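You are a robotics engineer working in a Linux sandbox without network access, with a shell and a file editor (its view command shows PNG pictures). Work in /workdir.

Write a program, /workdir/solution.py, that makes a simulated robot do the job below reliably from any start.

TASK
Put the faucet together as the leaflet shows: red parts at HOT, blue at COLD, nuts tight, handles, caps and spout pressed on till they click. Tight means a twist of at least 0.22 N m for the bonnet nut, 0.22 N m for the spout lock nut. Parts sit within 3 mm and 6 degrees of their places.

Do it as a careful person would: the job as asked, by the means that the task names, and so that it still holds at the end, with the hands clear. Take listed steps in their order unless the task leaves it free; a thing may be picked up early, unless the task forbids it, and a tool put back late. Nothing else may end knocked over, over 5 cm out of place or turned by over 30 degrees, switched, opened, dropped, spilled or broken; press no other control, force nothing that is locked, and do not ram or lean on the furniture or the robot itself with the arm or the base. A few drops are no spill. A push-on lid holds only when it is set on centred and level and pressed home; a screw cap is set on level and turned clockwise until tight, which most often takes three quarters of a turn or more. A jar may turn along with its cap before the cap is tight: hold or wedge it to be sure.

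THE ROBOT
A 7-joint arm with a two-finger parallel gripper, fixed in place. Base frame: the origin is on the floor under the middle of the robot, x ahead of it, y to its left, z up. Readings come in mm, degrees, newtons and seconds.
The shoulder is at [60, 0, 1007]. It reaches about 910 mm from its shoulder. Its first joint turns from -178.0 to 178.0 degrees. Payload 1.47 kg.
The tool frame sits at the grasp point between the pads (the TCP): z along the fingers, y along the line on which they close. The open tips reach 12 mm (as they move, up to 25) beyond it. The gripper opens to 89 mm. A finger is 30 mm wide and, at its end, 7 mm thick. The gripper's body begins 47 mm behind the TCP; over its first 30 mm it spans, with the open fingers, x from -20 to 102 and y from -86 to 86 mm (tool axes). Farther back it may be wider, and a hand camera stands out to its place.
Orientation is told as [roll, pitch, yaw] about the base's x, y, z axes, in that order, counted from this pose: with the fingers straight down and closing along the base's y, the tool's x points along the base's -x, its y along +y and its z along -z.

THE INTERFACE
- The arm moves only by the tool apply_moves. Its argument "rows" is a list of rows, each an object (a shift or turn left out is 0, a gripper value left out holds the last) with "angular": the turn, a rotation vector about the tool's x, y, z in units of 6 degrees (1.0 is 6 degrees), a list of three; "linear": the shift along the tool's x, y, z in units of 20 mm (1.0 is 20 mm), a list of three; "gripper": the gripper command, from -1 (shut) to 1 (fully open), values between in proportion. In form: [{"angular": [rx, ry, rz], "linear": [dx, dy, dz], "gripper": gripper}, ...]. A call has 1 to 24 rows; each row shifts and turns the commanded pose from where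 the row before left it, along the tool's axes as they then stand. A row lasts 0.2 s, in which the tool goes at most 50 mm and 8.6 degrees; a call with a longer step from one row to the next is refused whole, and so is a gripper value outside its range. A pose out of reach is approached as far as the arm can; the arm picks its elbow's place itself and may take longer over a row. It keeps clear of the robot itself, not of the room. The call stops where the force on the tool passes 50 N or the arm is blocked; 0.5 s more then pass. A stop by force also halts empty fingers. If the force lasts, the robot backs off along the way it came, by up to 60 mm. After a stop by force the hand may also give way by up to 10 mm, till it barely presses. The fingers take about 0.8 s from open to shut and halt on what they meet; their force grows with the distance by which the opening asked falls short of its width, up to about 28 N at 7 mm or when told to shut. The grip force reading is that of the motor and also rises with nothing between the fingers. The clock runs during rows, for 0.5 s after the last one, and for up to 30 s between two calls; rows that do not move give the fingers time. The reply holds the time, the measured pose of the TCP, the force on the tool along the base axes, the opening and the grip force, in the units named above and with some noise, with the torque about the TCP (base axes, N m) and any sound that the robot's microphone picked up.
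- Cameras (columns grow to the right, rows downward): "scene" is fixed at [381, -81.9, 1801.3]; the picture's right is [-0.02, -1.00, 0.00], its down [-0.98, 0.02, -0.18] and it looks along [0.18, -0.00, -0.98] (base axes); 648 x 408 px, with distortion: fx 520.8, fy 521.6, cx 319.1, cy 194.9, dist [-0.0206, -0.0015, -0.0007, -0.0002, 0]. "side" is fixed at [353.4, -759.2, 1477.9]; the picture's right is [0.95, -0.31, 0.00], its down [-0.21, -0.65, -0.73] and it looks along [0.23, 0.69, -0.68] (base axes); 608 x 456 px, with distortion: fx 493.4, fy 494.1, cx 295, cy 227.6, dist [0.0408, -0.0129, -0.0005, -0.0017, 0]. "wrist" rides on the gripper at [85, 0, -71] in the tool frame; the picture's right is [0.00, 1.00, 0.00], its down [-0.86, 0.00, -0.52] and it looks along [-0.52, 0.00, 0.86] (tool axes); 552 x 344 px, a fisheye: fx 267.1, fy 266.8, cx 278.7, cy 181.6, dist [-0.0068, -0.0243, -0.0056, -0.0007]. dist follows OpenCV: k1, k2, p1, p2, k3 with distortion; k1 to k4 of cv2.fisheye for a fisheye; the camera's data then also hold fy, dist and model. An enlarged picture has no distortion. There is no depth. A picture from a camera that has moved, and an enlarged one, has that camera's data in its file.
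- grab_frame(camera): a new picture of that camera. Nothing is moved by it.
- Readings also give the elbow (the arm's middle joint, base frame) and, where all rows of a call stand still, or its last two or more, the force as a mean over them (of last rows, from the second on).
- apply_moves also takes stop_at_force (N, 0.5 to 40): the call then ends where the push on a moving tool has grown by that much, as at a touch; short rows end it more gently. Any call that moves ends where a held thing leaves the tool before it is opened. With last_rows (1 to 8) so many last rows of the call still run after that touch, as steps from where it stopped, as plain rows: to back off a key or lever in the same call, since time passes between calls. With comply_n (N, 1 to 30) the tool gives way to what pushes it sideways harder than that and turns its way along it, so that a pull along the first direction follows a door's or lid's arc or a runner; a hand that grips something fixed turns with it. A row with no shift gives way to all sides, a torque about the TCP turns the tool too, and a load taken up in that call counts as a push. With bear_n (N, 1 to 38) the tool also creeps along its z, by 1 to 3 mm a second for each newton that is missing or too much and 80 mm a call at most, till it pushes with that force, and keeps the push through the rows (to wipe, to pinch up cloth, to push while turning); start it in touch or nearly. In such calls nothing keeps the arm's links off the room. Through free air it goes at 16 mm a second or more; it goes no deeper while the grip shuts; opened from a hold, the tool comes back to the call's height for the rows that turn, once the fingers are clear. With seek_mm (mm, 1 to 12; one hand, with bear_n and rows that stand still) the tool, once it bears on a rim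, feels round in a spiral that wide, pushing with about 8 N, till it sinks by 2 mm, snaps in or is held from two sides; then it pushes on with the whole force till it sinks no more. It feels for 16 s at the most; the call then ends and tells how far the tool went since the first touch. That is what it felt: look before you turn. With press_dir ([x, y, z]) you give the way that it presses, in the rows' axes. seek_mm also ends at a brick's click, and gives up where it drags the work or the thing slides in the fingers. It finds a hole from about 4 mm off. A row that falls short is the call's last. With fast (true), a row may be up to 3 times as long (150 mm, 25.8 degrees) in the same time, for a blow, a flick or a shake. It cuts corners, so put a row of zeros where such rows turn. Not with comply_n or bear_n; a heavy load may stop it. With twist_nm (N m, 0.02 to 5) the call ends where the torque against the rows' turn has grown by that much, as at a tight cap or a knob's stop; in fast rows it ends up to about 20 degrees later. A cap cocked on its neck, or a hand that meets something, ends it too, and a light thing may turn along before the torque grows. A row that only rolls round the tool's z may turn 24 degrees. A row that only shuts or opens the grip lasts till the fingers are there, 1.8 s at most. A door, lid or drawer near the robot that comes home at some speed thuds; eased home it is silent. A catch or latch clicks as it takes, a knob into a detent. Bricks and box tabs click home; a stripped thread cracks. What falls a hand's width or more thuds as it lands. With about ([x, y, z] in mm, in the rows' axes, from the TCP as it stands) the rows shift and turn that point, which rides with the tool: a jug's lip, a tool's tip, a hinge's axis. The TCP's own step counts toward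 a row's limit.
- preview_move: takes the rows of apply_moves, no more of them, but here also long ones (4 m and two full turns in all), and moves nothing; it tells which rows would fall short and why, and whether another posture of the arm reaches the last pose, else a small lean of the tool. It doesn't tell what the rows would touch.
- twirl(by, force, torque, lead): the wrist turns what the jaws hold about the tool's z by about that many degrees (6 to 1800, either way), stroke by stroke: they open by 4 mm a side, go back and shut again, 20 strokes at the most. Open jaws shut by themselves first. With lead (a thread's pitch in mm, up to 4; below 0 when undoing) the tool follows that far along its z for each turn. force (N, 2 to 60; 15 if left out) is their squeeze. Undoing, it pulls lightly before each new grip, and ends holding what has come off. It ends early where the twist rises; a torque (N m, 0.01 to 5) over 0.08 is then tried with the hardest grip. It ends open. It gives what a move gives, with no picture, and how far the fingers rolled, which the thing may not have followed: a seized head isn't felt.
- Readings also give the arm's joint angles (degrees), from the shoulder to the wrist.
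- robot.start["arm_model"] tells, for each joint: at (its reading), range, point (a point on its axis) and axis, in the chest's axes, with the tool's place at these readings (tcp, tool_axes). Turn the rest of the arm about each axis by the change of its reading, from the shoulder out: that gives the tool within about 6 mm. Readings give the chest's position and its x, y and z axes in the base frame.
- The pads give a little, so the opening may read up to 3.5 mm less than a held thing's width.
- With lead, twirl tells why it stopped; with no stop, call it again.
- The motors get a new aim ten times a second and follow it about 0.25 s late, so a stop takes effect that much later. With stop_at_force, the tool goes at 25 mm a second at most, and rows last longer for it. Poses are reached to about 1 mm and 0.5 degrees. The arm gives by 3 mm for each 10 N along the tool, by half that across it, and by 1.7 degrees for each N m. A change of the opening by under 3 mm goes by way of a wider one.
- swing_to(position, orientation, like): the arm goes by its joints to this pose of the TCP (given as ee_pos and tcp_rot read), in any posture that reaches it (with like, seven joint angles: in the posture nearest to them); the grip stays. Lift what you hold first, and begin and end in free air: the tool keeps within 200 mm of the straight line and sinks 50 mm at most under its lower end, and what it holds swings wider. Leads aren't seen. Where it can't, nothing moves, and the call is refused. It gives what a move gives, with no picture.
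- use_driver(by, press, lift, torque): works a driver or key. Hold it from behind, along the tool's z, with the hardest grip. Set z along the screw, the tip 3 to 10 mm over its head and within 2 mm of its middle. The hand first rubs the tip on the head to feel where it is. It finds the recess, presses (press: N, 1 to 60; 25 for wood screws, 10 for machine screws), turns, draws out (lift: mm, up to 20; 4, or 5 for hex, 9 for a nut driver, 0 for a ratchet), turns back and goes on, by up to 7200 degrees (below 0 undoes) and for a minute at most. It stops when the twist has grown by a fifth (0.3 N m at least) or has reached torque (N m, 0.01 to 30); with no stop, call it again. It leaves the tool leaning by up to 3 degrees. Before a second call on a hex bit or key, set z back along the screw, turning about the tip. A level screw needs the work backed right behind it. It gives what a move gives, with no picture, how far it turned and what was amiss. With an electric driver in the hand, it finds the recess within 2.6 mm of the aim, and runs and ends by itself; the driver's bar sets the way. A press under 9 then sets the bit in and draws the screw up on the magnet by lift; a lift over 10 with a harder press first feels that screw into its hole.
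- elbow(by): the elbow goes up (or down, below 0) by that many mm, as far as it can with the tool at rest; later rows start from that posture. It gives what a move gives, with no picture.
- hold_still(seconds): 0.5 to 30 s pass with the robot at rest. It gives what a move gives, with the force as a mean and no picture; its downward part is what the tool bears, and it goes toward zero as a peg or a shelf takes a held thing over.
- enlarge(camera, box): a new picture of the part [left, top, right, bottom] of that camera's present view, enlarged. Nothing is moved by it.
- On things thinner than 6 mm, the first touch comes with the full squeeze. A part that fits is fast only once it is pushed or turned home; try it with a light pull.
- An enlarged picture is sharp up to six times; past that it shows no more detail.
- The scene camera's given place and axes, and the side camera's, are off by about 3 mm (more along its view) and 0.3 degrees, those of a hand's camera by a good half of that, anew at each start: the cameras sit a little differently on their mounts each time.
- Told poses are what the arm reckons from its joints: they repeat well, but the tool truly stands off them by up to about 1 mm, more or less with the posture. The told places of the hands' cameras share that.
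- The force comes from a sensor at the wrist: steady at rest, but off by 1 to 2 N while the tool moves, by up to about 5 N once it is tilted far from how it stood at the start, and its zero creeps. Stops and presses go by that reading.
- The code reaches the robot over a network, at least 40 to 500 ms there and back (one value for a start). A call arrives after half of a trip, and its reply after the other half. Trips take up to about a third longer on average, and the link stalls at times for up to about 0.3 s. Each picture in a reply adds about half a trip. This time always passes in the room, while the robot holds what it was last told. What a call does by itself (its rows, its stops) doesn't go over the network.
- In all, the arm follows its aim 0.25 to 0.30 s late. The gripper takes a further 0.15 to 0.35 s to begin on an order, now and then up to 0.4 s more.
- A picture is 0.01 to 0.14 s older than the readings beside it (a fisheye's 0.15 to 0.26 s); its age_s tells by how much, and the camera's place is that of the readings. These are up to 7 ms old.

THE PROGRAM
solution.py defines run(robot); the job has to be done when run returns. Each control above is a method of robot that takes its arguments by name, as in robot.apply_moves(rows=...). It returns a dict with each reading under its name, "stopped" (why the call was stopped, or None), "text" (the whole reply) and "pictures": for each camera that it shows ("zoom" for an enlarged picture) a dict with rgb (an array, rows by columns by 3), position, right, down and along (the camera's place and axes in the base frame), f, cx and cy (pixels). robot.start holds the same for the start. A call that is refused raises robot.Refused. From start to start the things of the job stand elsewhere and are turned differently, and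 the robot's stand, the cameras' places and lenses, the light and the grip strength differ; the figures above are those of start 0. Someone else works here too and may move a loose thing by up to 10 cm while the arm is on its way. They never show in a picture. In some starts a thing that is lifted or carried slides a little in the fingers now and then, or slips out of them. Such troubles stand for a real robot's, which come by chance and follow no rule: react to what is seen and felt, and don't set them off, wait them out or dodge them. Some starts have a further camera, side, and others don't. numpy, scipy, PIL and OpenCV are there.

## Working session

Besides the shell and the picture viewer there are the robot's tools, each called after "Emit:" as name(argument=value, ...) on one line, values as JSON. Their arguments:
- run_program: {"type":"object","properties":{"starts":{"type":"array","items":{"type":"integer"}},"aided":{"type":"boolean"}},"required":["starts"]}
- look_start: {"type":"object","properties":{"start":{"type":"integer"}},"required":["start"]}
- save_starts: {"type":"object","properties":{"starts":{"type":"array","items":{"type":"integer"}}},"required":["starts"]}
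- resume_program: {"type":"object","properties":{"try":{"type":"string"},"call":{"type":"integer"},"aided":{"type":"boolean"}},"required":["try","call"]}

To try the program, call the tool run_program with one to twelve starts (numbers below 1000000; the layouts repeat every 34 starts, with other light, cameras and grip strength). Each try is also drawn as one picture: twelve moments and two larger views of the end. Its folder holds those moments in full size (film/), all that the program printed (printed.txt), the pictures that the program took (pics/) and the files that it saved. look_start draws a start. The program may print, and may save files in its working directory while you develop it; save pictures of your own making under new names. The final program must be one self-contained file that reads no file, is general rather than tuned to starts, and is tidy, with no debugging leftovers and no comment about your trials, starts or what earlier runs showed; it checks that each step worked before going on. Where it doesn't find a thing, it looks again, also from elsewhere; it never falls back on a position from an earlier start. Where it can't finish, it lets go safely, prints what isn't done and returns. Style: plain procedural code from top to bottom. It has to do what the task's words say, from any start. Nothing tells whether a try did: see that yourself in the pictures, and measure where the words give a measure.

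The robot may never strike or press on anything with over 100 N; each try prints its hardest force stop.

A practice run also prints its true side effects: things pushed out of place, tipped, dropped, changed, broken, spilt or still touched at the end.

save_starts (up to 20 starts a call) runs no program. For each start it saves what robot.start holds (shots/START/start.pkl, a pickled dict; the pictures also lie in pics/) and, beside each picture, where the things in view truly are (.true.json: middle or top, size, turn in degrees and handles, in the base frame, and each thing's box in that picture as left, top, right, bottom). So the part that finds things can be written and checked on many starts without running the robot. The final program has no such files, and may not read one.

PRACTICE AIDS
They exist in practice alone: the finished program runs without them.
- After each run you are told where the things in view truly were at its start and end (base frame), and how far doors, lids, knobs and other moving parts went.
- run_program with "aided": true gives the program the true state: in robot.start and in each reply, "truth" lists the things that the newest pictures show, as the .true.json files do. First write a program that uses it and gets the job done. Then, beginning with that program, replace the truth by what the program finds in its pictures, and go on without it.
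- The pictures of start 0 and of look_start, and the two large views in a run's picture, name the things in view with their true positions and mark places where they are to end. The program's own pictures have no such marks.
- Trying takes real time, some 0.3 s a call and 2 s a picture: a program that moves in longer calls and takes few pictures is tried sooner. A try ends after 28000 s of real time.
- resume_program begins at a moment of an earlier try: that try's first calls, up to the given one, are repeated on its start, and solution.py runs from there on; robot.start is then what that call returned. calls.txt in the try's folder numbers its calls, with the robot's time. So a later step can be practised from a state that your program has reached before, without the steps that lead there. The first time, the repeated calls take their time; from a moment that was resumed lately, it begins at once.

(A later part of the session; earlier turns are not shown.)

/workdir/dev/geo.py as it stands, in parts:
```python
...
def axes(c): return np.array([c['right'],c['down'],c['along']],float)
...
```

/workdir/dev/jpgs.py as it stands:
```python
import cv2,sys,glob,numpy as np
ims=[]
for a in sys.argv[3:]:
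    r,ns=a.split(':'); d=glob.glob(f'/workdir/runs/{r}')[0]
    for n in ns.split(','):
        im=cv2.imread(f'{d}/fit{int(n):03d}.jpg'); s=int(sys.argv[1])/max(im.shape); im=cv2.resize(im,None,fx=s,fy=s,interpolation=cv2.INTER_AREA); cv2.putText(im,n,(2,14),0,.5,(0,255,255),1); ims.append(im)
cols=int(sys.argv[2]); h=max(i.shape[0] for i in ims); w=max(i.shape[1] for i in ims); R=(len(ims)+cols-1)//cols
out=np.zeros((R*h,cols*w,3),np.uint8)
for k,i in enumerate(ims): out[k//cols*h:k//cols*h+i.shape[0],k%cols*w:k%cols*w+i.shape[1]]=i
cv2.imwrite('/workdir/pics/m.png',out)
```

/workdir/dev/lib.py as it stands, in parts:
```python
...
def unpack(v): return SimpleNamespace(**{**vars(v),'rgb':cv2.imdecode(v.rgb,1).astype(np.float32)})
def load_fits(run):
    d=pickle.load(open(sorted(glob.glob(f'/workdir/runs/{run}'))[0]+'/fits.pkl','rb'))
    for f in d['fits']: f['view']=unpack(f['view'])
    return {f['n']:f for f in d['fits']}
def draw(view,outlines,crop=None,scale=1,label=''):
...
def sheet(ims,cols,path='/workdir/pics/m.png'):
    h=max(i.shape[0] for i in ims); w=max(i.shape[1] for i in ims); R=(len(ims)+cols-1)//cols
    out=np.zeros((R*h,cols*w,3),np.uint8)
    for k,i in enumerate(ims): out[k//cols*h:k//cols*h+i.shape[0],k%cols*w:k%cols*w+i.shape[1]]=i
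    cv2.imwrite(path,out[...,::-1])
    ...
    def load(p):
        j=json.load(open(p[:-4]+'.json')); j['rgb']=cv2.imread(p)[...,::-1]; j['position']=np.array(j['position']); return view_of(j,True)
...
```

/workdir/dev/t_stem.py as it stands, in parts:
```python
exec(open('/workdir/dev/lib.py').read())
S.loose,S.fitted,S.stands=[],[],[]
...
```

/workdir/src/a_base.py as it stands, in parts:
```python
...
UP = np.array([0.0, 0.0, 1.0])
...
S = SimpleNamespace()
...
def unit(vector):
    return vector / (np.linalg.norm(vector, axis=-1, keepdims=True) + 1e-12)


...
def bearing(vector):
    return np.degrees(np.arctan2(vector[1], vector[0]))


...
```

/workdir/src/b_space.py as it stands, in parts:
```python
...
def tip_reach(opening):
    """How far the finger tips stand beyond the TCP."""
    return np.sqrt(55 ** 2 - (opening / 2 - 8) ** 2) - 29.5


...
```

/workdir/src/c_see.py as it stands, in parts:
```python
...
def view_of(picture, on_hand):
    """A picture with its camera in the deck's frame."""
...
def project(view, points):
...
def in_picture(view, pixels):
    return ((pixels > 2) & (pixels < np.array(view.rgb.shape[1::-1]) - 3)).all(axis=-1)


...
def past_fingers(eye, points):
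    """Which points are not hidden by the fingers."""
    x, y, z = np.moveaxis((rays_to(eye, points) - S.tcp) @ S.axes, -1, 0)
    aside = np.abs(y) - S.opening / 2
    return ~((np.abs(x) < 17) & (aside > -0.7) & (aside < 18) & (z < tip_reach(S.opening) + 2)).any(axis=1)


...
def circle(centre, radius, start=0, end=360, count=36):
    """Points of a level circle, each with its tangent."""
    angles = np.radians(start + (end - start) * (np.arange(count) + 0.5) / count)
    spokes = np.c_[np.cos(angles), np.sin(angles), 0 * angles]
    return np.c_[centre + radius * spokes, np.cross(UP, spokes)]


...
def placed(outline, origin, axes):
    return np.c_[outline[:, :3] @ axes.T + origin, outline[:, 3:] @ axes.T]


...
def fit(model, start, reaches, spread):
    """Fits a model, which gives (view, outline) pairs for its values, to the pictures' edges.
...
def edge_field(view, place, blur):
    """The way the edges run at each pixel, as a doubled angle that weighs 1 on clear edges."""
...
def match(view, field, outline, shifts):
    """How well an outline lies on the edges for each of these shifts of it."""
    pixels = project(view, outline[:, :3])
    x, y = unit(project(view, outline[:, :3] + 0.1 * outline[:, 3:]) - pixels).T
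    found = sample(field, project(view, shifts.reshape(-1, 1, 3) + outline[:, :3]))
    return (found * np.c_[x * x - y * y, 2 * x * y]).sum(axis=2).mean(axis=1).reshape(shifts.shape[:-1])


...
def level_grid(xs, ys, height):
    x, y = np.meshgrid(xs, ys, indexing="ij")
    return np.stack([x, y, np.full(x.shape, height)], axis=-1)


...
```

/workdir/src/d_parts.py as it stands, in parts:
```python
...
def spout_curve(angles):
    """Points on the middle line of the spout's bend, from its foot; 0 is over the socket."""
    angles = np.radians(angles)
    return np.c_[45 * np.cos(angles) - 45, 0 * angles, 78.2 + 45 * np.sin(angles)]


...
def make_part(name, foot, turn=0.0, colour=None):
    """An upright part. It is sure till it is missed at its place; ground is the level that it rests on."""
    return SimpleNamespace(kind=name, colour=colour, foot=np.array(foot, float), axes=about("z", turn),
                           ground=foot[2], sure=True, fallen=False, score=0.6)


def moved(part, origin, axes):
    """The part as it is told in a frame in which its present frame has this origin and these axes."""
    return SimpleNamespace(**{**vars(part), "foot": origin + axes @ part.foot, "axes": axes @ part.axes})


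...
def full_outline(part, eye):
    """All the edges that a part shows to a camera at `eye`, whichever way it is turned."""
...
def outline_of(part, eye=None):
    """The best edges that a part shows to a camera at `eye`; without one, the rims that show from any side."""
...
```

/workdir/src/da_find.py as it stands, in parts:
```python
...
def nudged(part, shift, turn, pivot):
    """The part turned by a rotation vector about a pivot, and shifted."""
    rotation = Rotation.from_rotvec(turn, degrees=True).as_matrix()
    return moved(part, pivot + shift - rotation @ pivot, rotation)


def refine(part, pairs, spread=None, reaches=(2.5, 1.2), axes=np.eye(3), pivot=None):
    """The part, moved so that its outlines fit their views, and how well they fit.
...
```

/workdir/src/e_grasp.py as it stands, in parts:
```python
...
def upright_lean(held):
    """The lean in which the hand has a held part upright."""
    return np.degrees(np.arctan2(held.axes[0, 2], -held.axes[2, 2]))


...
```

```bash
cd /workdir; ls runs/049_start68 runs/049_start68/film; cut -c1-230 runs/049_start68/log.txt | grep -v "lower\|settle\|  ~" | tail -60
```

```text
runs/049_start68:
calls.txt
film
film.png
fit001.jpg
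fit002.jpg
fit003.jpg
fit004.jpg
fit005.jpg
fit006.jpg
fit007.jpg
fit008.jpg
fit009.jpg
fit010.jpg
fit011.jpg
fit012.jpg
fit013.jpg
fit014.jpg
fit015.jpg
fit016.jpg
fit017.jpg
fit018.jpg
fit019.jpg
fit020.jpg
fit021.jpg
fit022.jpg
fit023.jpg
fit024.jpg
fit025.jpg
fit026.jpg
fit027.jpg
fit028.jpg
fit029.jpg
fit030.jpg
fit031.jpg
fit032.jpg
fit033.jpg
fit034.jpg
fit035.jpg
fit036.jpg
fit037.jpg
fit038.jpg
fit039.jpg
fit040.jpg
fit041.jpg
fit042.jpg
fit043.jpg
fit044.jpg
fit045.jpg
fit046.jpg
fit047.jpg
fit048.jpg
fit049.jpg
fit050.jpg
fit051.jpg
fit052.jpg
fit053.jpg
fit054.jpg
fit055.jpg
fit056.jpg
fit057.jpg
fit058.jpg
fit059.jpg
fit060.jpg
fit061.jpg
fit062.jpg
fit063.jpg
fit064.jpg
fit065.jpg
fit066.jpg
fit067.jpg
fit068.jpg
fit069.jpg
fit070.jpg
fit071.jpg
fit072.jpg
fit073.jpg
fit074.jpg
fit075.jpg
fit076.jpg
fit077.jpg
fit078.jpg
fit079.jpg
fit080.jpg
fit081.jpg
fit082.jpg
fit083.jpg
fit084.jpg
fit085.jpg
fit086.jpg
fit087.jpg
fits.pkl
log.txt
pics
printed.txt
solution.py

runs/049_start68/film:
00_0s.png
01_35s.png
02_75s.png
03_117s.png
04_170s.png
05_262s.png
06_416s.png
07_703s.png
08_986s.png
09_1152s.png
10_1347s.png
11_1549s.png
  1402     fit 32 measure_mate post at [ -0.8  -1.  798. ] d [-0.8 -1.   0. ] rot [0. 0. 0.] share 1.00 n 52
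  1412     fit 33 fitted spout at [ -0.1   0.3 872.4] d [ 0.6 -0.1 -0.1] rot [-0.1  0.3 -0. ] share 0.77 n 79
  1412     fit 34 fitted spout at [  0.    0.6 872.4] d [ 0.2 -0.1 -0.6] rot [ 0.1  0.8 -0. ] share 0.69 n 81
  1412     fit 35 fitted spout at [  2.1   3.8 873.4] d [ 0.1 -0.1 -0.6] rot [0.1 0.6 0. ] share 0.65 n 80
  1412     fit 36 fitted spout at [  0.7   1.7 872.6] d [ 0.7 -0.1 -0.9] rot [-0.1  0.7  0. ] share 0.73 n 81
  1412     fit 37 fitted spout at [  1.9   3.2 872.7] d [ 0.2 -0.2 -0.5] rot [0.  0.4 0. ] share 0.64 n 74
  1412     fit 38 measure_mate post at [ -0.7  -1.2 798. ] d [-0.7 -1.2  0. ] rot [0. 0. 0.] share 1.00 n 52
  1423     fit 39 fitted spout at [  0.3   0.2 871.9] d [-0.2  0.3  0.1] rot [-0.1 -0.1 -0. ] share 0.70 n 79
  1423     fit 40 fitted spout at [  1.8   2.6 872. ] d [ 0.9  0.3 -1. ] rot [-0.1  1.1 -0. ] share 0.63 n 79
  1423     fit 41 fitted spout at [  2.9   4.5 872.8] d [ 0.5  0.5 -0.8] rot [-0.3  1.3 -0. ] share 0.68 n 76
  1423     fit 42 fitted spout at [  0.6   0.5 871.9] d [ 0.5  0.2 -0.4] rot [-0.1  0.4  0. ] share 0.68 n 79
  1423     fit 43 fitted spout at [  0.6   0.7 871.3] d [-0.2  0.3  0.1] rot [-0.  0. -0.] share 0.66 n 80
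  1423     fit 44 measure_mate post at [ -0.5  -1.  798. ] d [-0.5 -1.   0. ] rot [0. 0. 0.] share 0.98 n 52
  1436     fit 45 fitted spout at [ -0.3  -0.  872.1] d [-0.1  0.  -0.2] rot [0.2 0.4 0. ] share 0.74 n 80
  1436     fit 46 fitted spout at [  0.9   1.8 872.6] d [ 0.7  0.  -0.8] rot [-0.   0.6  0. ] share 0.72 n 76
  1436     fit 47 fitted spout at [  1.8   3.2 873.1] d [ 0.9  0.  -0.8] rot [ 0.1  1.1 -0. ] share 0.67 n 75
  1436     fit 48 fitted spout at [  0.1   0.7 872.4] d [ 0.2  0.1 -0.5] rot [-0.1  0.3  0. ] share 0.71 n 79
  1436     fit 49 fitted spout at [ -0.2   0.3 871.2] d [ 0.3  0.1 -0.2] rot [ 0.1 -0.2 -0. ] share 0.79 n 80
  1436     fit 50 measure_mate post at [ -0.7  -0.9 798. ] d [-0.7 -0.9  0. ] rot [0. 0. 0.] share 1.00 n 52
  1442  !! install Trouble the spout did not go on | pose [ -14.7  -20.3  929.4 -123.4  -52.1] open 26.8
  1445  == STEP spout on the middle post real 774 calls 73
  1447     fit 51 fitted spout at [ -0.9  -0.3 871.9] d [ 0.   0.1 -0.5] rot [-0.1  0.7  0. ] share 0.77 n 81
  1447     fit 52 fitted spout at [  1.4   3.2 872.9] d [ 0.6  0.  -0.9] rot [-0.   0.9 -0. ] share 0.75 n 77
  1447     fit 53 fitted spout at [ -0.3   0.5 872. ] d [ 0.2  0.  -0.5] rot [-0.1  0.1  0. ] share 0.71 n 80
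  1447     fit 54 fitted spout at [  1.8   3.9 872.3] d [-0.5  0.2  0. ] rot [-0.2 -0.4 -0. ] share 0.62 n 81
  1447     fit 55 fitted spout at [ -2.4  -2.7 873.3] d [ 0.2 -0.  -0.7] rot [ 0.1  1.  -0. ] share 0.69 n 81
  1447     fit 56 measure_mate post at [ -0.5  -0.5 798. ] d [-0.5 -0.5  0. ] rot [0. 0. 0.] share 1.00 n 52
  1454     fit 57 fitted spout at [ -0.5   0.  871.9] d [0.2 0.  0.1] rot [-0.2 -0.2 -0. ] share 0.73 n 81
  1454     fit 58 fitted spout at [  1.5   3.1 872.5] d [ 0.2  0.1 -0.4] rot [-0.1  0.1 -0. ] share 0.71 n 80
  1454     fit 59 fitted spout at [  0.1   0.9 872.3] d [0.  0.  0.1] rot [-0.1 -0.4  0. ] share 0.66 n 80
  1454     fit 60 fitted spout at [  2.3   4.4 872.9] d [ 0.4  0.1 -0.5] rot [-0.1  0.8  0. ] share 0.73 n 79
  1454     fit 61 fitted spout at [ -1.6  -1.7 873. ] d [ 0.4 -0.  -0.4] rot [ 0.2  0.2 -0. ] share 0.78 n 82
  1454     fit 62 measure_mate post at [ -0.9  -1.  798. ] d [-0.9 -1.   0. ] rot [0. 0. 0.] share 0.98 n 52
  1465     fit 63 fitted spout at [ -0.4  -0.6 871.9] d [ 0.3 -0.2 -0.7] rot [-0.1  0.9  0. ] share 0.68 n 80
  1465     fit 64 fitted spout at [  0.    0.3 872. ] d [ 0.4 -0.1 -0.6] rot [0.  0.3 0. ] share 0.74 n 80
  1465     fit 65 fitted spout at [  1.2   2.2 872.7] d [-0.  -0.  -0.4] rot [0.1 0.4 0. ] share 0.67 n 79
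  1465     fit 66 fitted spout at [  1.7   2.9 872.9] d [ 0.9 -0.1 -1. ] rot [0.1 1.4 0. ] share 0.71 n 76
  1465     fit 67 fitted spout at [ -0.9  -1.1 872.6] d [ 0.1 -0.1  0.2] rot [ 0.3 -0.2  0. ] share 0.65 n 81
  1465     fit 68 measure_mate post at [ -0.4  -0.4 798. ] d [-0.4 -0.4  0. ] rot [0. 0. 0.] share 0.96 n 52
  1475     fit 69 fitted spout at [ -0.2  -0.6 872.3] d [-0.4  0.4 -0.1] rot [-0.  -0.2  0. ] share 0.75 n 81
  1475     fit 70 fitted spout at [  0.6   0.6 871.9] d [ 0.1  0.4 -0.4] rot [ 0.1  0.3 -0. ] share 0.72 n 80
  1475     fit 71 fitted spout at [  1.6   1.7 871.3] d [ 0.3  0.2 -0.1] rot [-0.1 -0.  -0. ] share 0.76 n 76
  1475     fit 72 fitted spout at [  2.8   3.8 871.9] d [ 0.4  0.3 -0.9] rot [-0.  1. -0.] share 0.71 n 75
  1475     fit 73 fitted spout at [ -0.6  -1.1 870.8] d [ 0.8  0.4 -0.2] rot [-0.1  0.4  0. ] share 0.70 n 81
  1475     fit 74 measure_mate post at [ -0.8  -1.  798. ] d [-0.8 -1.   0. ] rot [0. 0. 0.] share 0.96 n 52
  1486     fit 75 fitted spout at [ -0.3  -1.2 871.7] d [ 0.8 -0.4 -0.3] rot [-0.   0.2 -0. ] share 0.68 n 81
  1486     fit 76 fitted spout at [ -4.9  -7.9 872.7] d [ 0.6 -0.2 -1.1] rot [-0.2  1.2  0. ] share 0.74 n 84
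  1486     fit 77 fitted spout at [ -5.7  -9.1 872.9] d [-0.3 -0.3  0.3] rot [-0.2 -0.2 -0. ] share 0.83 n 89
  1486     fit 78 fitted spout at [  0.8   0.4 871.6] d [ 0.6 -0.5 -0.4] rot [ 0.1 -0.  -0. ] share 0.66 n 82
  1486     fit 79 fitted spout at [ -6.3 -10.  872.7] d [-0.3 -0.3 -0.1] rot [-0.2  0.3  0. ] share 0.76 n 111
  1486     fit 80 measure_mate post at [ -0.5  -1.  798. ] d [-0.5 -1.   0. ] rot [0. 0. 0.] share 1.00 n 52
  1497     fit 81 fitted spout at [  0.1   0.4 871.6] d [ 0.3 -0.  -0.2] rot [-0.1  0.3 -0. ] share 0.79 n 89
  1497     fit 82 fitted spout at [ -0.9  -1.1 871.3] d [-0.  -0.   0.3] rot [-0.1 -0.2  0. ] share 0.79 n 118
  1497     fit 83 fitted spout at [  0.3   0.9 871.5] d [ 0.1  0.1 -0.1] rot [0.1 0.3 0. ] share 0.84 n 93
  1497     fit 84 fitted spout at [  1.1   2.1 871.9] d [ 0.3  0.1 -0.5] rot [-0.1  0.7  0. ] share 0.73 n 82
  1497     fit 85 fitted spout at [ -1.   -1.3 871.2] d [-1.  -0.1  1.7] rot [ 0.2 -1.8 -0. ] share 0.68 n 121
  1497     fit 86 measure_mate post at [ -0.9  -1.6 798. ] d [-0.9 -1.6  0. ] rot [0. 0. 0.] share 0.88 n 52
  1515   pick spout [  0.   0. 828.] pose [-14.3   8.2 946.1 -33.7  24. ] side 0 slack 14
  1522     fit 87 look_closely spout at [ -1.4   1.1 828. ] d [-0.4  0.1  0. ] rot [ 0.  0. -0.] share 0.69 n 104
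  1530   picked open 20.8 grip 28.1 held [-33.   -1.1 114.2] j [30.2, 28.1, -43.6, 100.3, 13.2, 37.0, 18.6]
```

```bash
cd /workdir; cut -c1-260 runs/049_start68/log.txt | grep -v "fitted spout" | tail -32; cat runs/049_start68/printed.txt | cut -c1-400; python3 dev/jpgs.py 420 3 049_start68:51,77,83,87 2>&1 | tail -1
```

```text
  1431    settle miss [ 0.5 -0.1  0.5  0.1 -0.1] pose [  -8.3  -10.8  917.8 -123.4  -51.6]
  1432    lower 4 gap 31.6 F [ 2.1  1.5 -2. ] xy [2.5 4.6] 
  1436     fit 50 measure_mate post at [ -0.7  -0.9 798. ] d [-0.7 -0.9  0. ] rot [0. 0. 0.] share 1.00 n 52
  1439    settle miss [-0.2 -0.1  2.9  0.1 -0.2] pose [ -14.1  -19.4  917.5 -123.4  -52.1]
  1440    lower 4 gap 32.7 F [ 1.7  1.8 -0.4] xy [-2.7 -3.9] 
  1442  !! install Trouble the spout did not go on | pose [ -14.7  -20.3  929.4 -123.4  -52.1] open 26.8
  1445  == STEP spout on the middle post real 774 calls 73
  1447     fit 56 measure_mate post at [ -0.5  -0.5 798. ] d [-0.5 -0.5  0. ] rot [0. 0. 0.] share 1.00 n 52
  1450    settle miss [-0.1 -0.3  3.4 -0.3 -0. ] pose [ -11.3  -14.9  917.  -123.7  -52.8]
  1451    lower 4 gap 32.8 F [ 1.5  1.7 -0.1] xy [0.5 0.2] 
  1454     fit 62 measure_mate post at [ -0.9  -1.  798. ] d [-0.9 -1.   0. ] rot [0. 0. 0.] share 0.98 n 52
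  1461    settle miss [ 0.5 -0.4  1.2  0.2 -0.3] pose [ -11.5  -15.2  917.2 -123.7  -52.6]
  1462    lower 4 gap 32.8 F [2.3 1.8 1. ] xy [ 0.4 -0.2] 
  1465     fit 68 measure_mate post at [ -0.4  -0.4 798. ] d [-0.4 -0.4  0. ] rot [0. 0. 0.] share 0.96 n 52
  1471    settle miss [-0.2  0.1  0.7  0.1 -0.3] pose [ -10.   -12.6  916.8 -123.7  -53.5]
  1472    lower 4 gap 32.3 F [1.4 1.6 0.1] xy [1.7 2.9] 
  1475     fit 74 measure_mate post at [ -0.8  -1.  798. ] d [-0.8 -1.   0. ] rot [0. 0. 0.] share 0.96 n 52
  1482    settle miss [ 0.  -0.5  1.6  0.2 -0.2] pose [ -12.8  -17.5  916.5 -123.7  -53.2]
  1483    lower 4 gap 33.2 F [2.  1.7 1.5] xy [-1.6 -2.4] 
  1486     fit 80 measure_mate post at [ -0.5  -1.  798. ] d [-0.5 -1.   0. ] rot [0. 0. 0.] share 1.00 n 52
  1492    settle miss [ 0.2 -0.1  0.6 -0.2 -0.2] pose [ -10.6  -16.7  912.8 -123.7  -64.8]
  1493    lower 4 gap 28.8 F [ 2.   1.8 -1.1] xy [ 0.5 -1.4] 
  1497     fit 86 measure_mate post at [ -0.9  -1.6 798. ] d [-0.9 -1.6  0. ] rot [0. 0. 0.] share 0.88 n 52
  1501    settle miss [ 0.1  0.2  1.5 -0.1  0.1] pose [ -13.2  -15.8  913.  -123.7  -65.1]
  1504    lower 4 gap 16.4 F [ 5.6 -0.9 -4.3] xy [-1.3 -1.5] 
  1509    lower 11 gap 0.9 F [-0.1 -1.1  7.4] xy [-0.9 -1.7] 
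  1511    lower 3 gap 0.9 F [ 3.6 -2.  -0.2] xy [-1.  -1.5] 
  1515   pick spout [  0.   0. 828.] pose [-14.3   8.2 946.1 -33.7  24. ] side 0 slack 14
  1522     fit 87 look_closely spout at [ -1.4   1.1 828. ] d [-0.4  0.1  0. ] rot [ 0.  0. -0.] share 0.69 n 104
  1530   picked open 20.8 grip 28.1 held [-33.   -1.1 114.2] j [30.2, 28.1, -43.6, 100.3, 13.2, 37.0, 18.6]
  1534     ~ ['heard: snap'] F [8.7 7.7 0. ] open 28.1 pose [-11.6   4.6 947.1  -1.4  24.1]
  1535  !! lower Trouble the spout is not in the fingers | pose [-10.3   4.5 946.9  -2.6  24.2] open 28.1
spout on the middle post: the spout did not go on
spout on the middle post: the spout is not in the fingers
False
[]
```

View /workdir/pics/m.png

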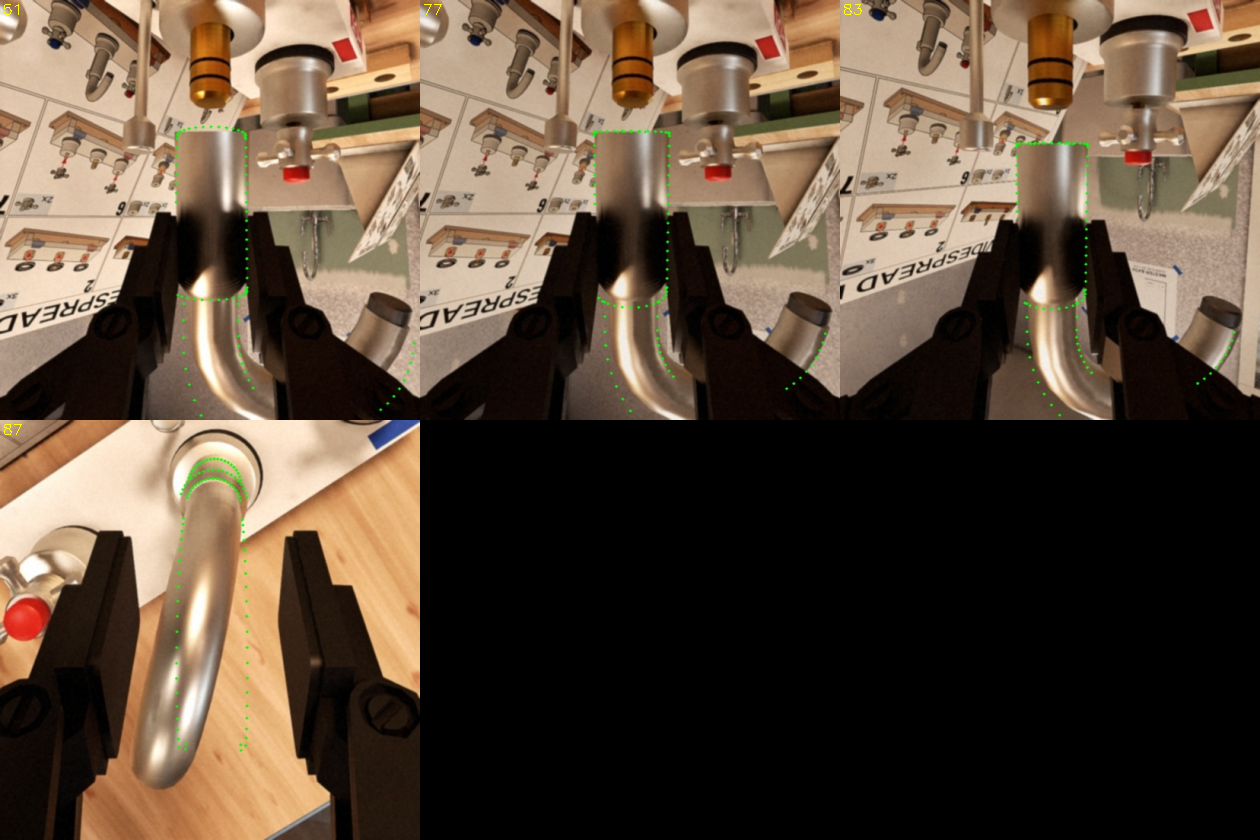

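View /workdir/runs/049_start68/film.png

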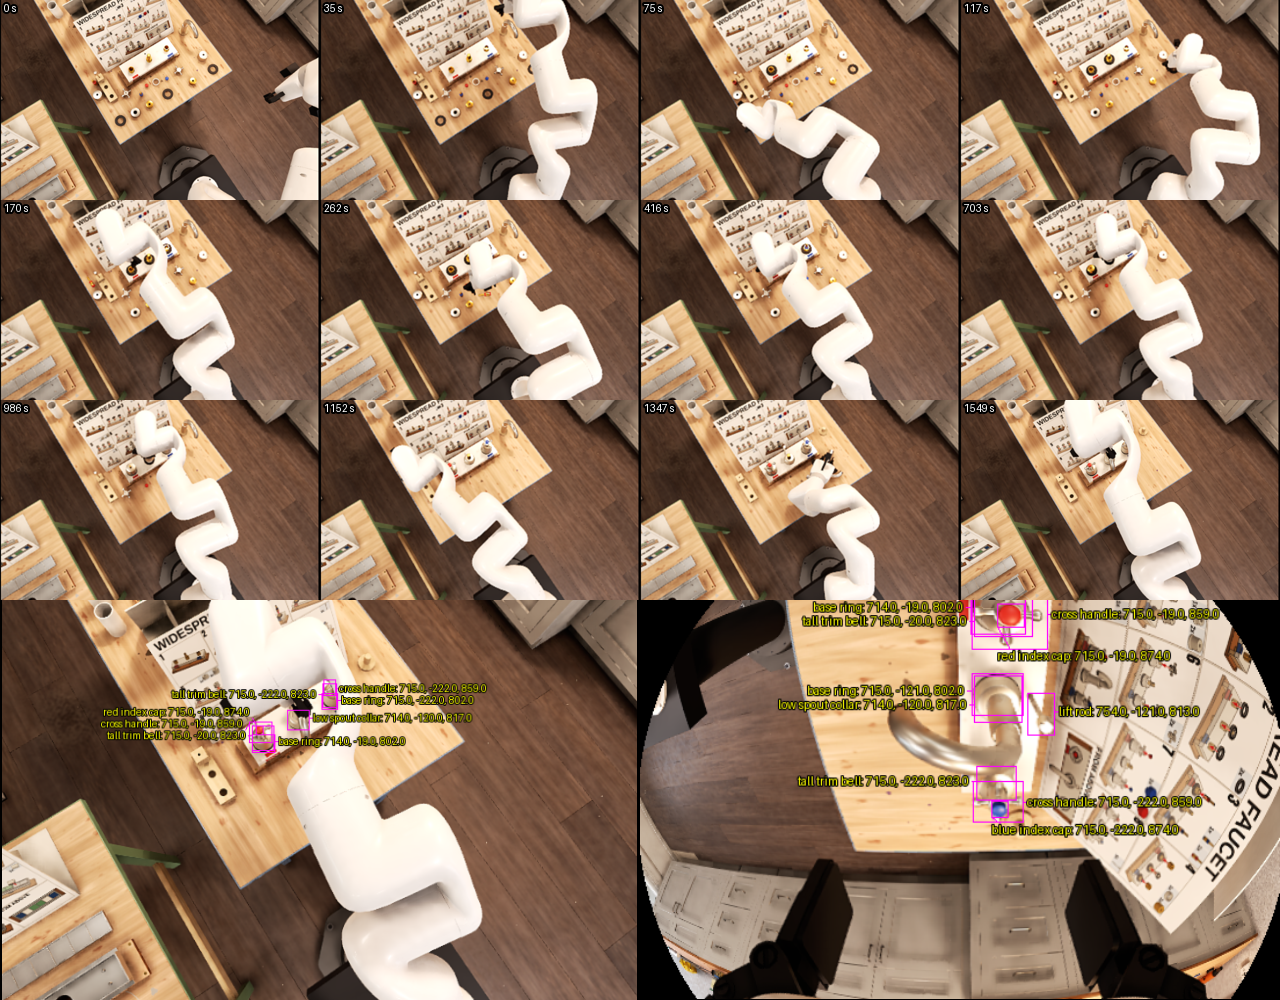

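```bash
cd /workdir; ls runs/049_start68/pics | tail -4; cat dev/lib.py | head -60; tail -12 runs/049_start68/calls.txt | cut -c1-260
```

```text
677_zoom.json
677_zoom.png
690_zoom.json
690_zoom.png
import sys,glob,pickle
sys.path.insert(0,'/workdir/dev')
exec(''.join(open(f).read()+'\n' for f in sorted(glob.glob('/workdir/src/*.py'))))
np.set_printoptions(suppress=True, linewidth=200, precision=2)
def unpack(v): return SimpleNamespace(**{**vars(v),'rgb':cv2.imdecode(v.rgb,1).astype(np.float32)})
def load_fits(run):
    d=pickle.load(open(sorted(glob.glob(f'/workdir/runs/{run}'))[0]+'/fits.pkl','rb'))
    for f in d['fits']: f['view']=unpack(f['view'])
    return {f['n']:f for f in d['fits']}
def draw(view,outlines,crop=None,scale=1,label=''):
    im=np.clip(view.rgb,0,255).astype(np.uint8); o=np.zeros(2)
    if crop is not None:
        crop=[int(max(c,0)) for c in crop]; im=im[crop[1]:crop[3],crop[0]:crop[2]]; o=np.array(crop[:2])
    im=cv2.resize(im,None,fx=scale,fy=scale,interpolation=cv2.INTER_CUBIC if scale>1 else cv2.INTER_AREA)
    for ol,c in zip(outlines,[(0,255,0),(255,0,255),(0,255,255),(255,255,0)]*20):
        for u in (project(view,ol[:,:3])-o+.5)*scale-.5:
            if np.abs(u).max()<4000: cv2.circle(im,(int(round(u[0]*8)),int(round(u[1]*8))),9,c,-1,cv2.LINE_AA,3)
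    cv2.putText(im,label,(2,12),0,0.42,(0,255,0),1,cv2.LINE_AA)
    return im
def sheet(ims,cols,path='/workdir/pics/m.png'):
    h=max(i.shape[0] for i in ims); w=max(i.shape[1] for i in ims); R=(len(ims)+cols-1)//cols
    out=np.zeros((R*h,cols*w,3),np.uint8)
    for k,i in enumerate(ims): out[k//cols*h:k//cols*h+i.shape[0],k%cols*w:k%cols*w+i.shape[1]]=i
    cv2.imwrite(path,out[...,::-1])
import json,re,os
def run_views(run,first=3,count=5):
    d=sorted(glob.glob(f'/workdir/runs/{run}'))[0]; f=pickle.load(open(d+'/fits.pkl','rb'))
    S.origin,S.frame,S.mount,S.balance,S.axes=f['origin'],f['frame'],np.zeros(6),np.ones(3),np.eye(3)
    S.loose,S.fitted,S.stands,S.rack_holes=[],[],[],np.zeros((0,3))
    def load(p):
        j=json.load(open(p[:-4]+'.json')); j['rgb']=cv2.imread(p)[...,::-1]; j['position']=np.array(j['position']); return view_of(j,True)
    ps=sorted(glob.glob(d+'/pics/*zoom.png')); v=load(ps[0])
    white=np.median(sample(v.rgb,project(v,deck_top())),axis=0); S.balance=white.mean()/white
    return [load(p) for p in ps[first:first+count]]
621 1526.5 s apply_moves
622 1527.9 s apply_moves
623 1529.5 s apply_moves
624 1533.7 s apply_moves
625 1535.0 s apply_moves
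626 1536.8 s hold_still
627 1538.6 s apply_moves
628 1541.4 s apply_moves
629 1544.1 s apply_moves
630 1544.4 s preview_move
631 1548.8 s apply_moves
632 1549.0 s enlarge
```

```bash
cd /workdir; cat > /tmp/t1.py <<'E'
exec(open('/workdir/dev/lib.py').read())
d='/workdir/runs/049_start68'; f=pickle.load(open(d+'/fits.pkl','rb'))
S.origin,S.frame,S.mount,S.balance,S.axes=f['origin'],f['frame'],np.zeros(6),np.ones(3),np.eye(3)
p=d+'/pics/690_zoom.png'
j=json.load(open(p[:-4]+'.json')); j['rgb']=cv2.imread(p)[...,::-1]; j['position']=np.array(j['position']); v=view_of(j,True)
field=edge_field(v,np.array([0,0,900.]),0.8)
best=[]
for t in range(-30,31,2):
    part=make_part('spout',[0,0,828],t); ol=outline_of(part,v.eye)
    sh=level_grid(*[np.arange(-3,3.1,1)]*2,0).reshape(-1,3)
    sc=match(v,field,ol,sh); best.append((round(float(sc.max()),2),t,sh[sc.argmax()]))
best.sort(key=lambda b:-b[0]); print(best[:4])
part=make_part('spout',best[0][2]+[0,0,828],best[0][1])
sheet([draw(v,[outline_of(part,v.eye),outline_of(make_part('spout',best[0][2]+[0,0,828],0),v.eye)])],1)
E
python3 /tmp/t1.py
```

```text
[(0.57, -20, array([-3.,  0.,  0.])), (0.53, -18, array([-2.,  2.,  0.])), (0.49, -22, array([-3.,  0.,  0.])), (0.44, -24, array([-3.,  0.,  0.]))]
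```

View /workdir/pics/m.png

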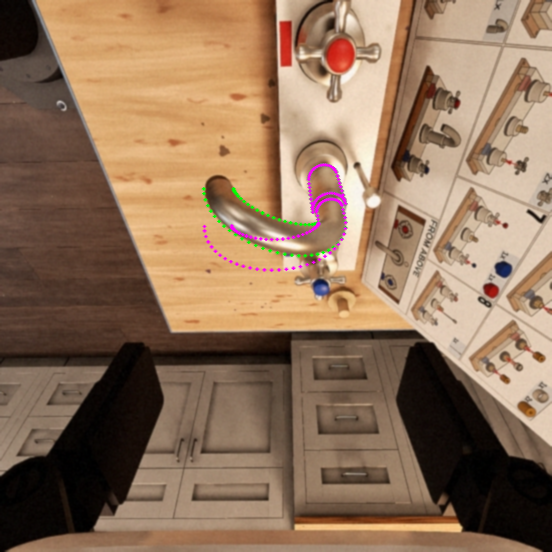

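```bash
cd /workdir; cat > /tmp/t2.py <<'E'
exec(open('/workdir/dev/lib.py').read())
F=load_fits('049_start68')
first=[f for n,f in F.items() if f['who']=='fitted' and (n-1 not in F or F[n-1]['who']!='fitted')]
print([f['n'] for f in first])
f=first[int(sys.argv[1])]
S.tcp,S.axes,S.opening=f['tcp'],f['axes'],f['opening']; S.width=28
view,part=f['view'],f['part']
pads=S.tcp+(tip_reach(S.width)-16)*S.axes[:,2]
field=edge_field(view,pads,0.6)
def showing(guess):
    outline=outline_of(guess,view.eye)
    return outline[past_fingers(view.eye, outline[:, :3]) & in_picture(view, project(view, outline[:, :3]))]
shifts=np.array([S.axes@[x,0,0]-s*UP for x in (-4,-2,0,2,4) for s in range(-10,21,1)])
ims=[]
for tilt in range(-24,25,4):
    row=[]
    for spin in (-8,-4,0,4,8):
        g=nudged(part,0,S.axes@[0,tilt,0],pads); g=nudged(g,0,spin*g.axes[:,2],g.foot)
        ol=showing(g); sc=match(view,field,ol,shifts); k=sc.argmax()
        g=moved(g,shifts[k],np.eye(3))
        seen,share=refine(g,[(view,showing(g))],(1.5,1.5,0.6,0.5,2,0),(2.2,1),S.axes,pads)
        s2=match(view,field,showing(seen),np.zeros((1,3)))[0]
        h=moved(seen,-S.axes.T@S.tcp,S.axes.T)
        row.append('%.2f|%.2f %.2f %4.0f'%(sc[k],share,s2,upright_lean(h)))
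    print(tilt,'   '.join(row))
E
python3 /tmp/t2.py 0; grep -n "def refine" -A22 src/da_find.py; grep -n "def nudged" -A6 src/da_find.py
```

```text
[3, 9, 15, 21, 27, 33, 39, 45, 51, 57, 63, 69, 75, 81]
-24 0.21|0.71 0.22   -8   0.19|0.63 0.19   -8   0.18|0.57 0.18   -8   0.21|0.73 0.23   -8   0.20|0.58 0.19   -8
-20 0.20|0.61 0.22  -12   0.20|0.69 0.19  -12   0.19|0.63 0.21  -12   0.20|0.61 0.22  -11   0.19|0.68 0.18  -12
-16 0.18|0.68 0.19  -16   0.20|0.60 0.22  -16   0.19|0.66 0.22  -16   0.18|0.65 0.19  -16   0.20|0.56 0.22  -16
-12 0.18|0.60 0.14  -20   0.19|0.54 0.19  -21   0.18|0.59 0.17  -21   0.18|0.55 0.13  -20   0.19|0.55 0.19  -21
-8 0.19|0.55 0.20  -24   0.21|0.60 0.21  -25   0.21|0.60 0.23  -25   0.19|0.59 0.20  -24   0.21|0.59 0.21  -25
-4 0.20|0.60 0.20  -28   0.21|0.57 0.20  -28   0.19|0.63 0.20  -28   0.20|0.57 0.19  -28   0.21|0.60 0.20  -28
0 0.21|0.61 0.28  -31   0.23|0.57 0.27  -32   0.21|0.47 0.24  -32   0.22|0.61 0.28  -31   0.23|0.65 0.27  -32
4 0.20|0.55 0.24  -37   0.23|0.62 0.26  -37   0.22|0.56 0.25  -37   0.21|0.66 0.27  -37   0.22|0.55 0.25  -37
8 0.23|0.65 0.24  -40   0.22|0.66 0.25  -40   0.25|0.67 0.35  -42   0.25|0.68 0.28  -41   0.23|0.65 0.29  -40
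12 0.26|0.61 0.30  -44   0.26|0.51 0.31  -44   0.29|0.58 0.33  -45   0.31|0.62 0.33  -45   0.29|0.59 0.35  -45
16 0.30|0.60 0.34  -48   0.28|0.55 0.29  -48   0.29|0.57 0.32  -48   0.32|0.61 0.35  -48   0.32|0.57 0.36  -50
20 0.33|0.59 0.37  -52   0.29|0.65 0.34  -52   0.28|0.65 0.33  -52   0.31|0.68 0.34  -52   0.31|0.65 0.36  -53
24 0.31|0.68 0.34  -56   0.30|0.69 0.36  -56   0.27|0.49 0.26  -56   0.28|0.67 0.34  -56   0.30|0.68 0.36  -55
20:def refine(part, pairs, spread=None, reaches=(2.5, 1.2), axes=np.eye(3), pivot=None):
21-    """The part, moved so that its outlines fit their views, and how well they fit.
22-
23-    `spread` tells how far it may be off along and about the axes; without it, the part rests on a level.
24-    """
25-    spread = np.array(spread or (6, 6, 0, 0, 0, 15 if KINDS[part.kind].period or part.fallen else 0))
26-    freedom = np.eye(6)[spread > 0]
27-    own = [(view, placed(outline, -part.foot @ part.axes, part.axes.T)) for view, outline in pairs]
28-
29-    def fitted(values):
30-        shift, turn = (values @ freedom).reshape(2, 3) @ axes.T
31-        return nudged(part, shift, turn, part.foot if pivot is None else pivot)
32-
33-    def model(values):
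34-        there = fitted(values)
35-        return [(view, placed(outline, there.foot, there.axes)) for view, outline in own]
36-
37-    values, share = fit(model, np.zeros(len(freedom)), reaches, freedom @ spread)
38-    return fitted(values), share
39-
40-
41-def fit_score(part, view, field):
42-    return match(view, field, outline_of(part, view.eye), np.zeros((1, 3)))[0]
14:def nudged(part, shift, turn, pivot):
15-    """The part turned by a rotation vector about a pivot, and shifted."""
16-    rotation = Rotation.from_rotvec(turn, degrees=True).as_matrix()
17-    return moved(part, pivot + shift - rotation @ pivot, rotation)
18-
19-
20-def refine(part, pairs, spread=None, reaches=(2.5, 1.2), axes=np.eye(3), pivot=None):
```

```bash
cd /workdir; sed -i 's/range(-24,25,4)/range(12,57,4)/' /tmp/t2.py; python3 /tmp/t2.py 0; python3 dev/jpgs.py 420 3 049_start68:2,3,9 | tail -1; grep -n "pick \|picked\|settle" runs/049_start68/log.txt | cut -c1-250 | head -12
```

```text
[3, 9, 15, 21, 27, 33, 39, 45, 51, 57, 63, 69, 75, 81]
12 0.26|0.61 0.30  -44   0.26|0.51 0.31  -44   0.29|0.58 0.33  -45   0.31|0.62 0.33  -45   0.29|0.59 0.35  -45
16 0.30|0.60 0.34  -48   0.28|0.55 0.29  -48   0.29|0.57 0.32  -48   0.32|0.61 0.35  -48   0.32|0.57 0.36  -50
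20 0.33|0.59 0.37  -52   0.29|0.65 0.34  -52   0.28|0.65 0.33  -52   0.31|0.68 0.34  -52   0.31|0.65 0.36  -53
24 0.31|0.68 0.34  -56   0.30|0.69 0.36  -56   0.27|0.49 0.26  -56   0.28|0.67 0.34  -56   0.30|0.68 0.36  -55
28 0.30|0.71 0.35  -60   0.32|0.61 0.31  -60   0.31|0.60 0.31  -60   0.29|0.60 0.33  -61   0.30|0.65 0.31  -62
32 0.32|0.74 0.33  -64   0.33|0.71 0.36  -64   0.35|0.71 0.35  -64   0.32|0.68 0.33  -64   0.31|0.71 0.32  -64
36 0.35|0.66 0.30  -68   0.32|0.63 0.28  -68   0.36|0.59 0.31  -68   0.36|0.60 0.31  -68   0.31|0.64 0.28  -68
40 0.28|0.68 0.29  -72   0.24|0.62 0.23  -72   0.26|0.61 0.28  -71   0.28|0.62 0.30  -71   0.28|0.63 0.33  -71
44 0.22|0.58 0.24  -76   0.21|0.62 0.23  -75   0.21|0.58 0.25  -75   0.23|0.58 0.26  -75   0.25|0.57 0.29  -75
48 0.18|0.61 0.17  -80   0.19|0.60 0.15  -80   0.20|0.60 0.21  -80   0.22|0.57 0.24  -79   0.23|0.59 0.24  -80
52 0.19|0.57 0.20  -84   0.18|0.43 0.19  -84   0.18|0.59 0.22  -83   0.18|0.55 0.19  -83   0.19|0.47 0.19  -84
56 0.18|0.54 0.20  -88   0.23|0.56 0.22  -87   0.20|0.53 0.22  -88   0.20|0.48 0.19  -88   0.20|0.50 0.21  -88
3:  1321   pick spout [ -63.9 -219.1  757.2] pose [ -99.2 -164.6  768.7  -58.    61. ] side -6 slack 8  spout mid [-134.5 -190.7  753.6] tilt 93 facing 122 under 740.0 score 0.69 depth 7 hold (28, 52, 0) next None
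5:  1351   picked open 28.1 grip 27.7 held [21.6 -1.  63. ] j [-23.4, 58.3, 18.8, 104.9, 55.6, -61.5, -27.2]
12:  1368    settle miss [-0.1  0.4  1.9 -0.1  0. ] pose [  -9.5  -10.8  919.4 -123.4  -40.7]
20:  1379    settle miss [ 0.4 -1.   0.4  0.2  0.1] pose [ -10.8  -13.2  918.7 -123.4  -50.4]
28:  1389    settle miss [-0.1 -0.2  0.5  0.2  0. ] pose [  -9.5  -11.4  918.8 -123.4  -51.1]
36:  1398    settle miss [-0.1  0.1  1.4  0.1  0. ] pose [ -12.8  -17.   917.3 -123.4  -51.4]
44:  1408    settle miss [ 0.1 -0.2  1.3 -0.4  0.1] pose [ -10.3  -15.6  917.6 -123.4  -51.4]
52:  1418    settle miss [-0.  -0.5  0.9 -0.   0.1] pose [ -12.4  -14.1  917.9 -123.4  -51.7]
60:  1431    settle miss [ 0.5 -0.1  0.5  0.1 -0.1] pose [  -8.3  -10.8  917.8 -123.4  -51.6]
68:  1439    settle miss [-0.2 -0.1  2.9  0.1 -0.2] pose [ -14.1  -19.4  917.5 -123.4  -52.1]
78:  1450    settle miss [-0.1 -0.3  3.4 -0.3 -0. ] pose [ -11.3  -14.9  917.  -123.7  -52.8]
86:  1461    settle miss [ 0.5 -0.4  1.2  0.2 -0.3] pose [ -11.5  -15.2  917.2 -123.7  -52.6]
```

View /workdir/pics/m.png

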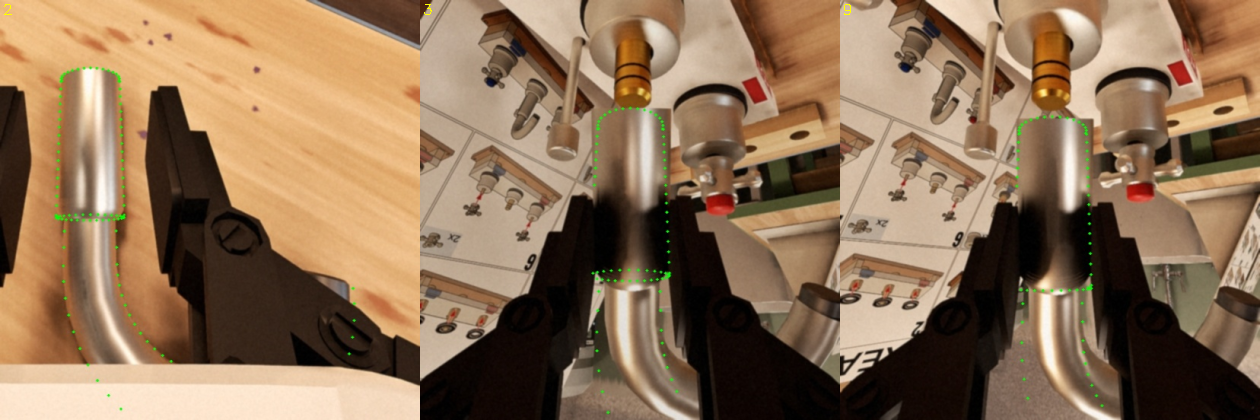

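```bash
cd /workdir; cat > /tmp/t3.py <<'E'
exec(open('/workdir/dev/lib.py').read())
F=load_fits('049_start68')
def ring_at(a,r,extra=0):
    c=spout_curve([a])[0]; t=unit(spout_curve([a+1])[0]-spout_curve([a-1])[0]); c=c+extra*t
    ax=np.c_[np.cross([0,1,0],t),[0,1,0],t]
    return placed(circle([0,0,0],r,count=24),c,ax)
ims=[]
f=F[1]; 
for v in f['views']:
    v=unpack(v); p=f['seen']
    ol=placed(np.vstack([ring_at(172,10.5),ring_at(180,10.5),ring_at(180,9.5,8)]),p.foot,p.axes)
    c=project(v,ol[:,:3]).mean(axis=0)
    ims.append(draw(v,[ol,full_outline(p,v.eye)],[c[0]-70,c[1]-70,c[0]+70,c[1]+70],3))
f=F[83]; v=f['view']; p=f['seen']
ol=placed(np.vstack([ring_at(172,10.5),ring_at(180,10.5),ring_at(180,9.5,8)]),p.foot,p.axes)
sheet(ims+[draw(v,[ol,full_outline(p,v.eye)],scale=420/v.rgb.shape[0])],4)
E
python3 /tmp/t3.py
```

```text
(no output)
```

View /workdir/pics/m.png

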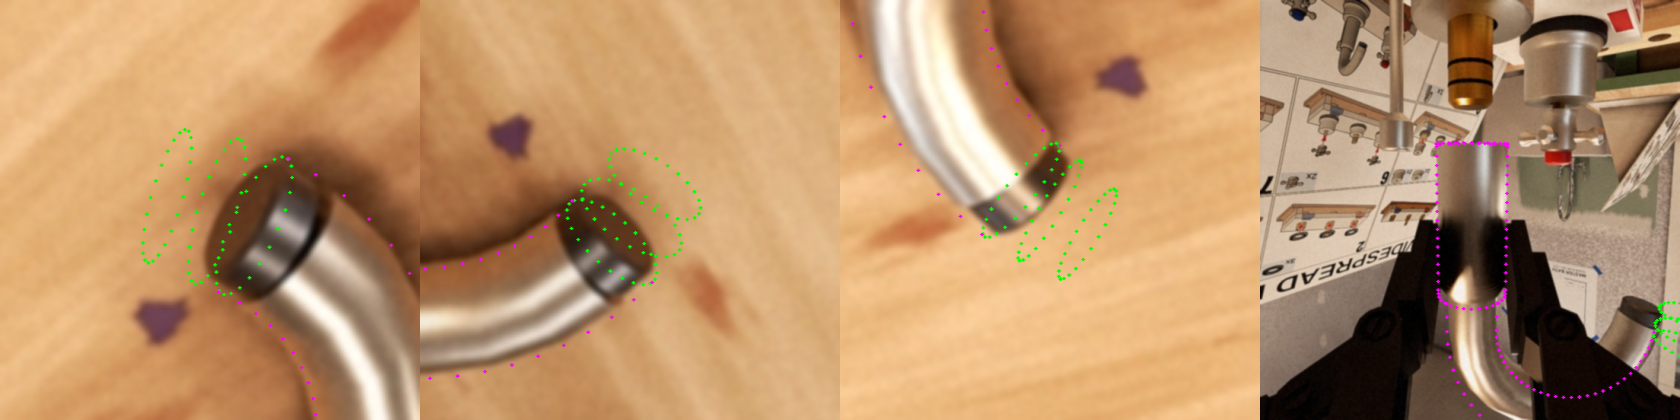

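```bash
cd /workdir; cat > /tmp/t3.py <<'E'
exec(open('/workdir/dev/lib.py').read())
F=load_fits('049_start68')
f=F[1]; views=[unpack(v) for v in f['views']]; p=f['seen']
def rings(vals,eye):
    cx,cz,a,r,L=vals[:5]
    t=np.array([-np.sin(np.radians(a)),0,np.cos(np.radians(a))]); ax=np.c_[np.cross([0,1,0],t),[0,1,0],t]
    e=((eye-p.foot)@p.axes-[cx,0,cz])@ax; m=bearing(e)
    ol=[circle([0,0,0],r,m-80,m+80,20),circle([0,0,L],r,*((0,360,30) if e[2]>L else (m-80,m+80,20)))]
    return placed(placed(np.vstack(ol),[cx,0,cz],ax),p.foot,p.axes)
c=spout_curve([162])[0]; print(c)
vals,share=fit(lambda vals:[(v,rings(vals,v.eye)) for v in views],[c[0]+.5,c[2],160,9.8,5],(2,1.2,.8),np.array([3,3,10,1,2]))
print(vals,share, 'angle of centre',np.degrees(np.arctan2(vals[1]-78.2,vals[0]+45)),np.hypot(vals[1]-78.2,vals[0]+45))
ims=[]
for v in views:
    ol=rings(vals,v.eye); c=project(v,ol[:,:3]).mean(axis=0)
    ims.append(draw(v,[ol],[c[0]-70,c[1]-70,c[0]+70,c[1]+70],2.5))
sheet(ims,4)
E
python3 /tmp/t3.py
```

```text
[-87.8    0.    92.11]
[-86.59  91.68 162.65   9.87   3.32] 0.6642857142857143 angle of centre 162.03736526601452 43.72461015879518
```

View /workdir/pics/m.png

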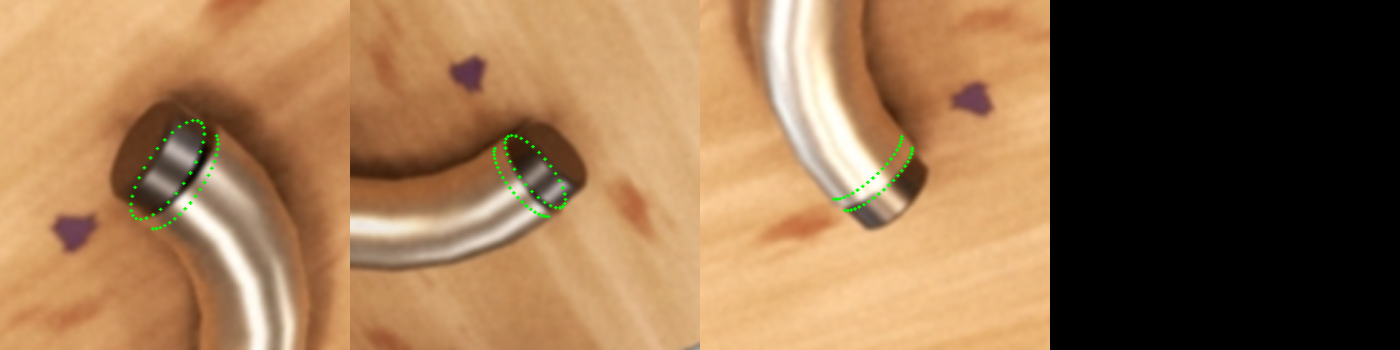

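```bash
cd /workdir; sed -i 's/\[c\[0\]+.5,c\[2\],160,9.8,5\]/[-87.4,88.6,160,9.6,6]/' /tmp/t3.py; python3 /tmp/t3.py
```

```text
[-87.8    0.    92.11]
[-87.93  89.21 165.27   9.25   7.08] 0.8785714285714286 angle of centre 165.60956090023532 44.317504114993
```

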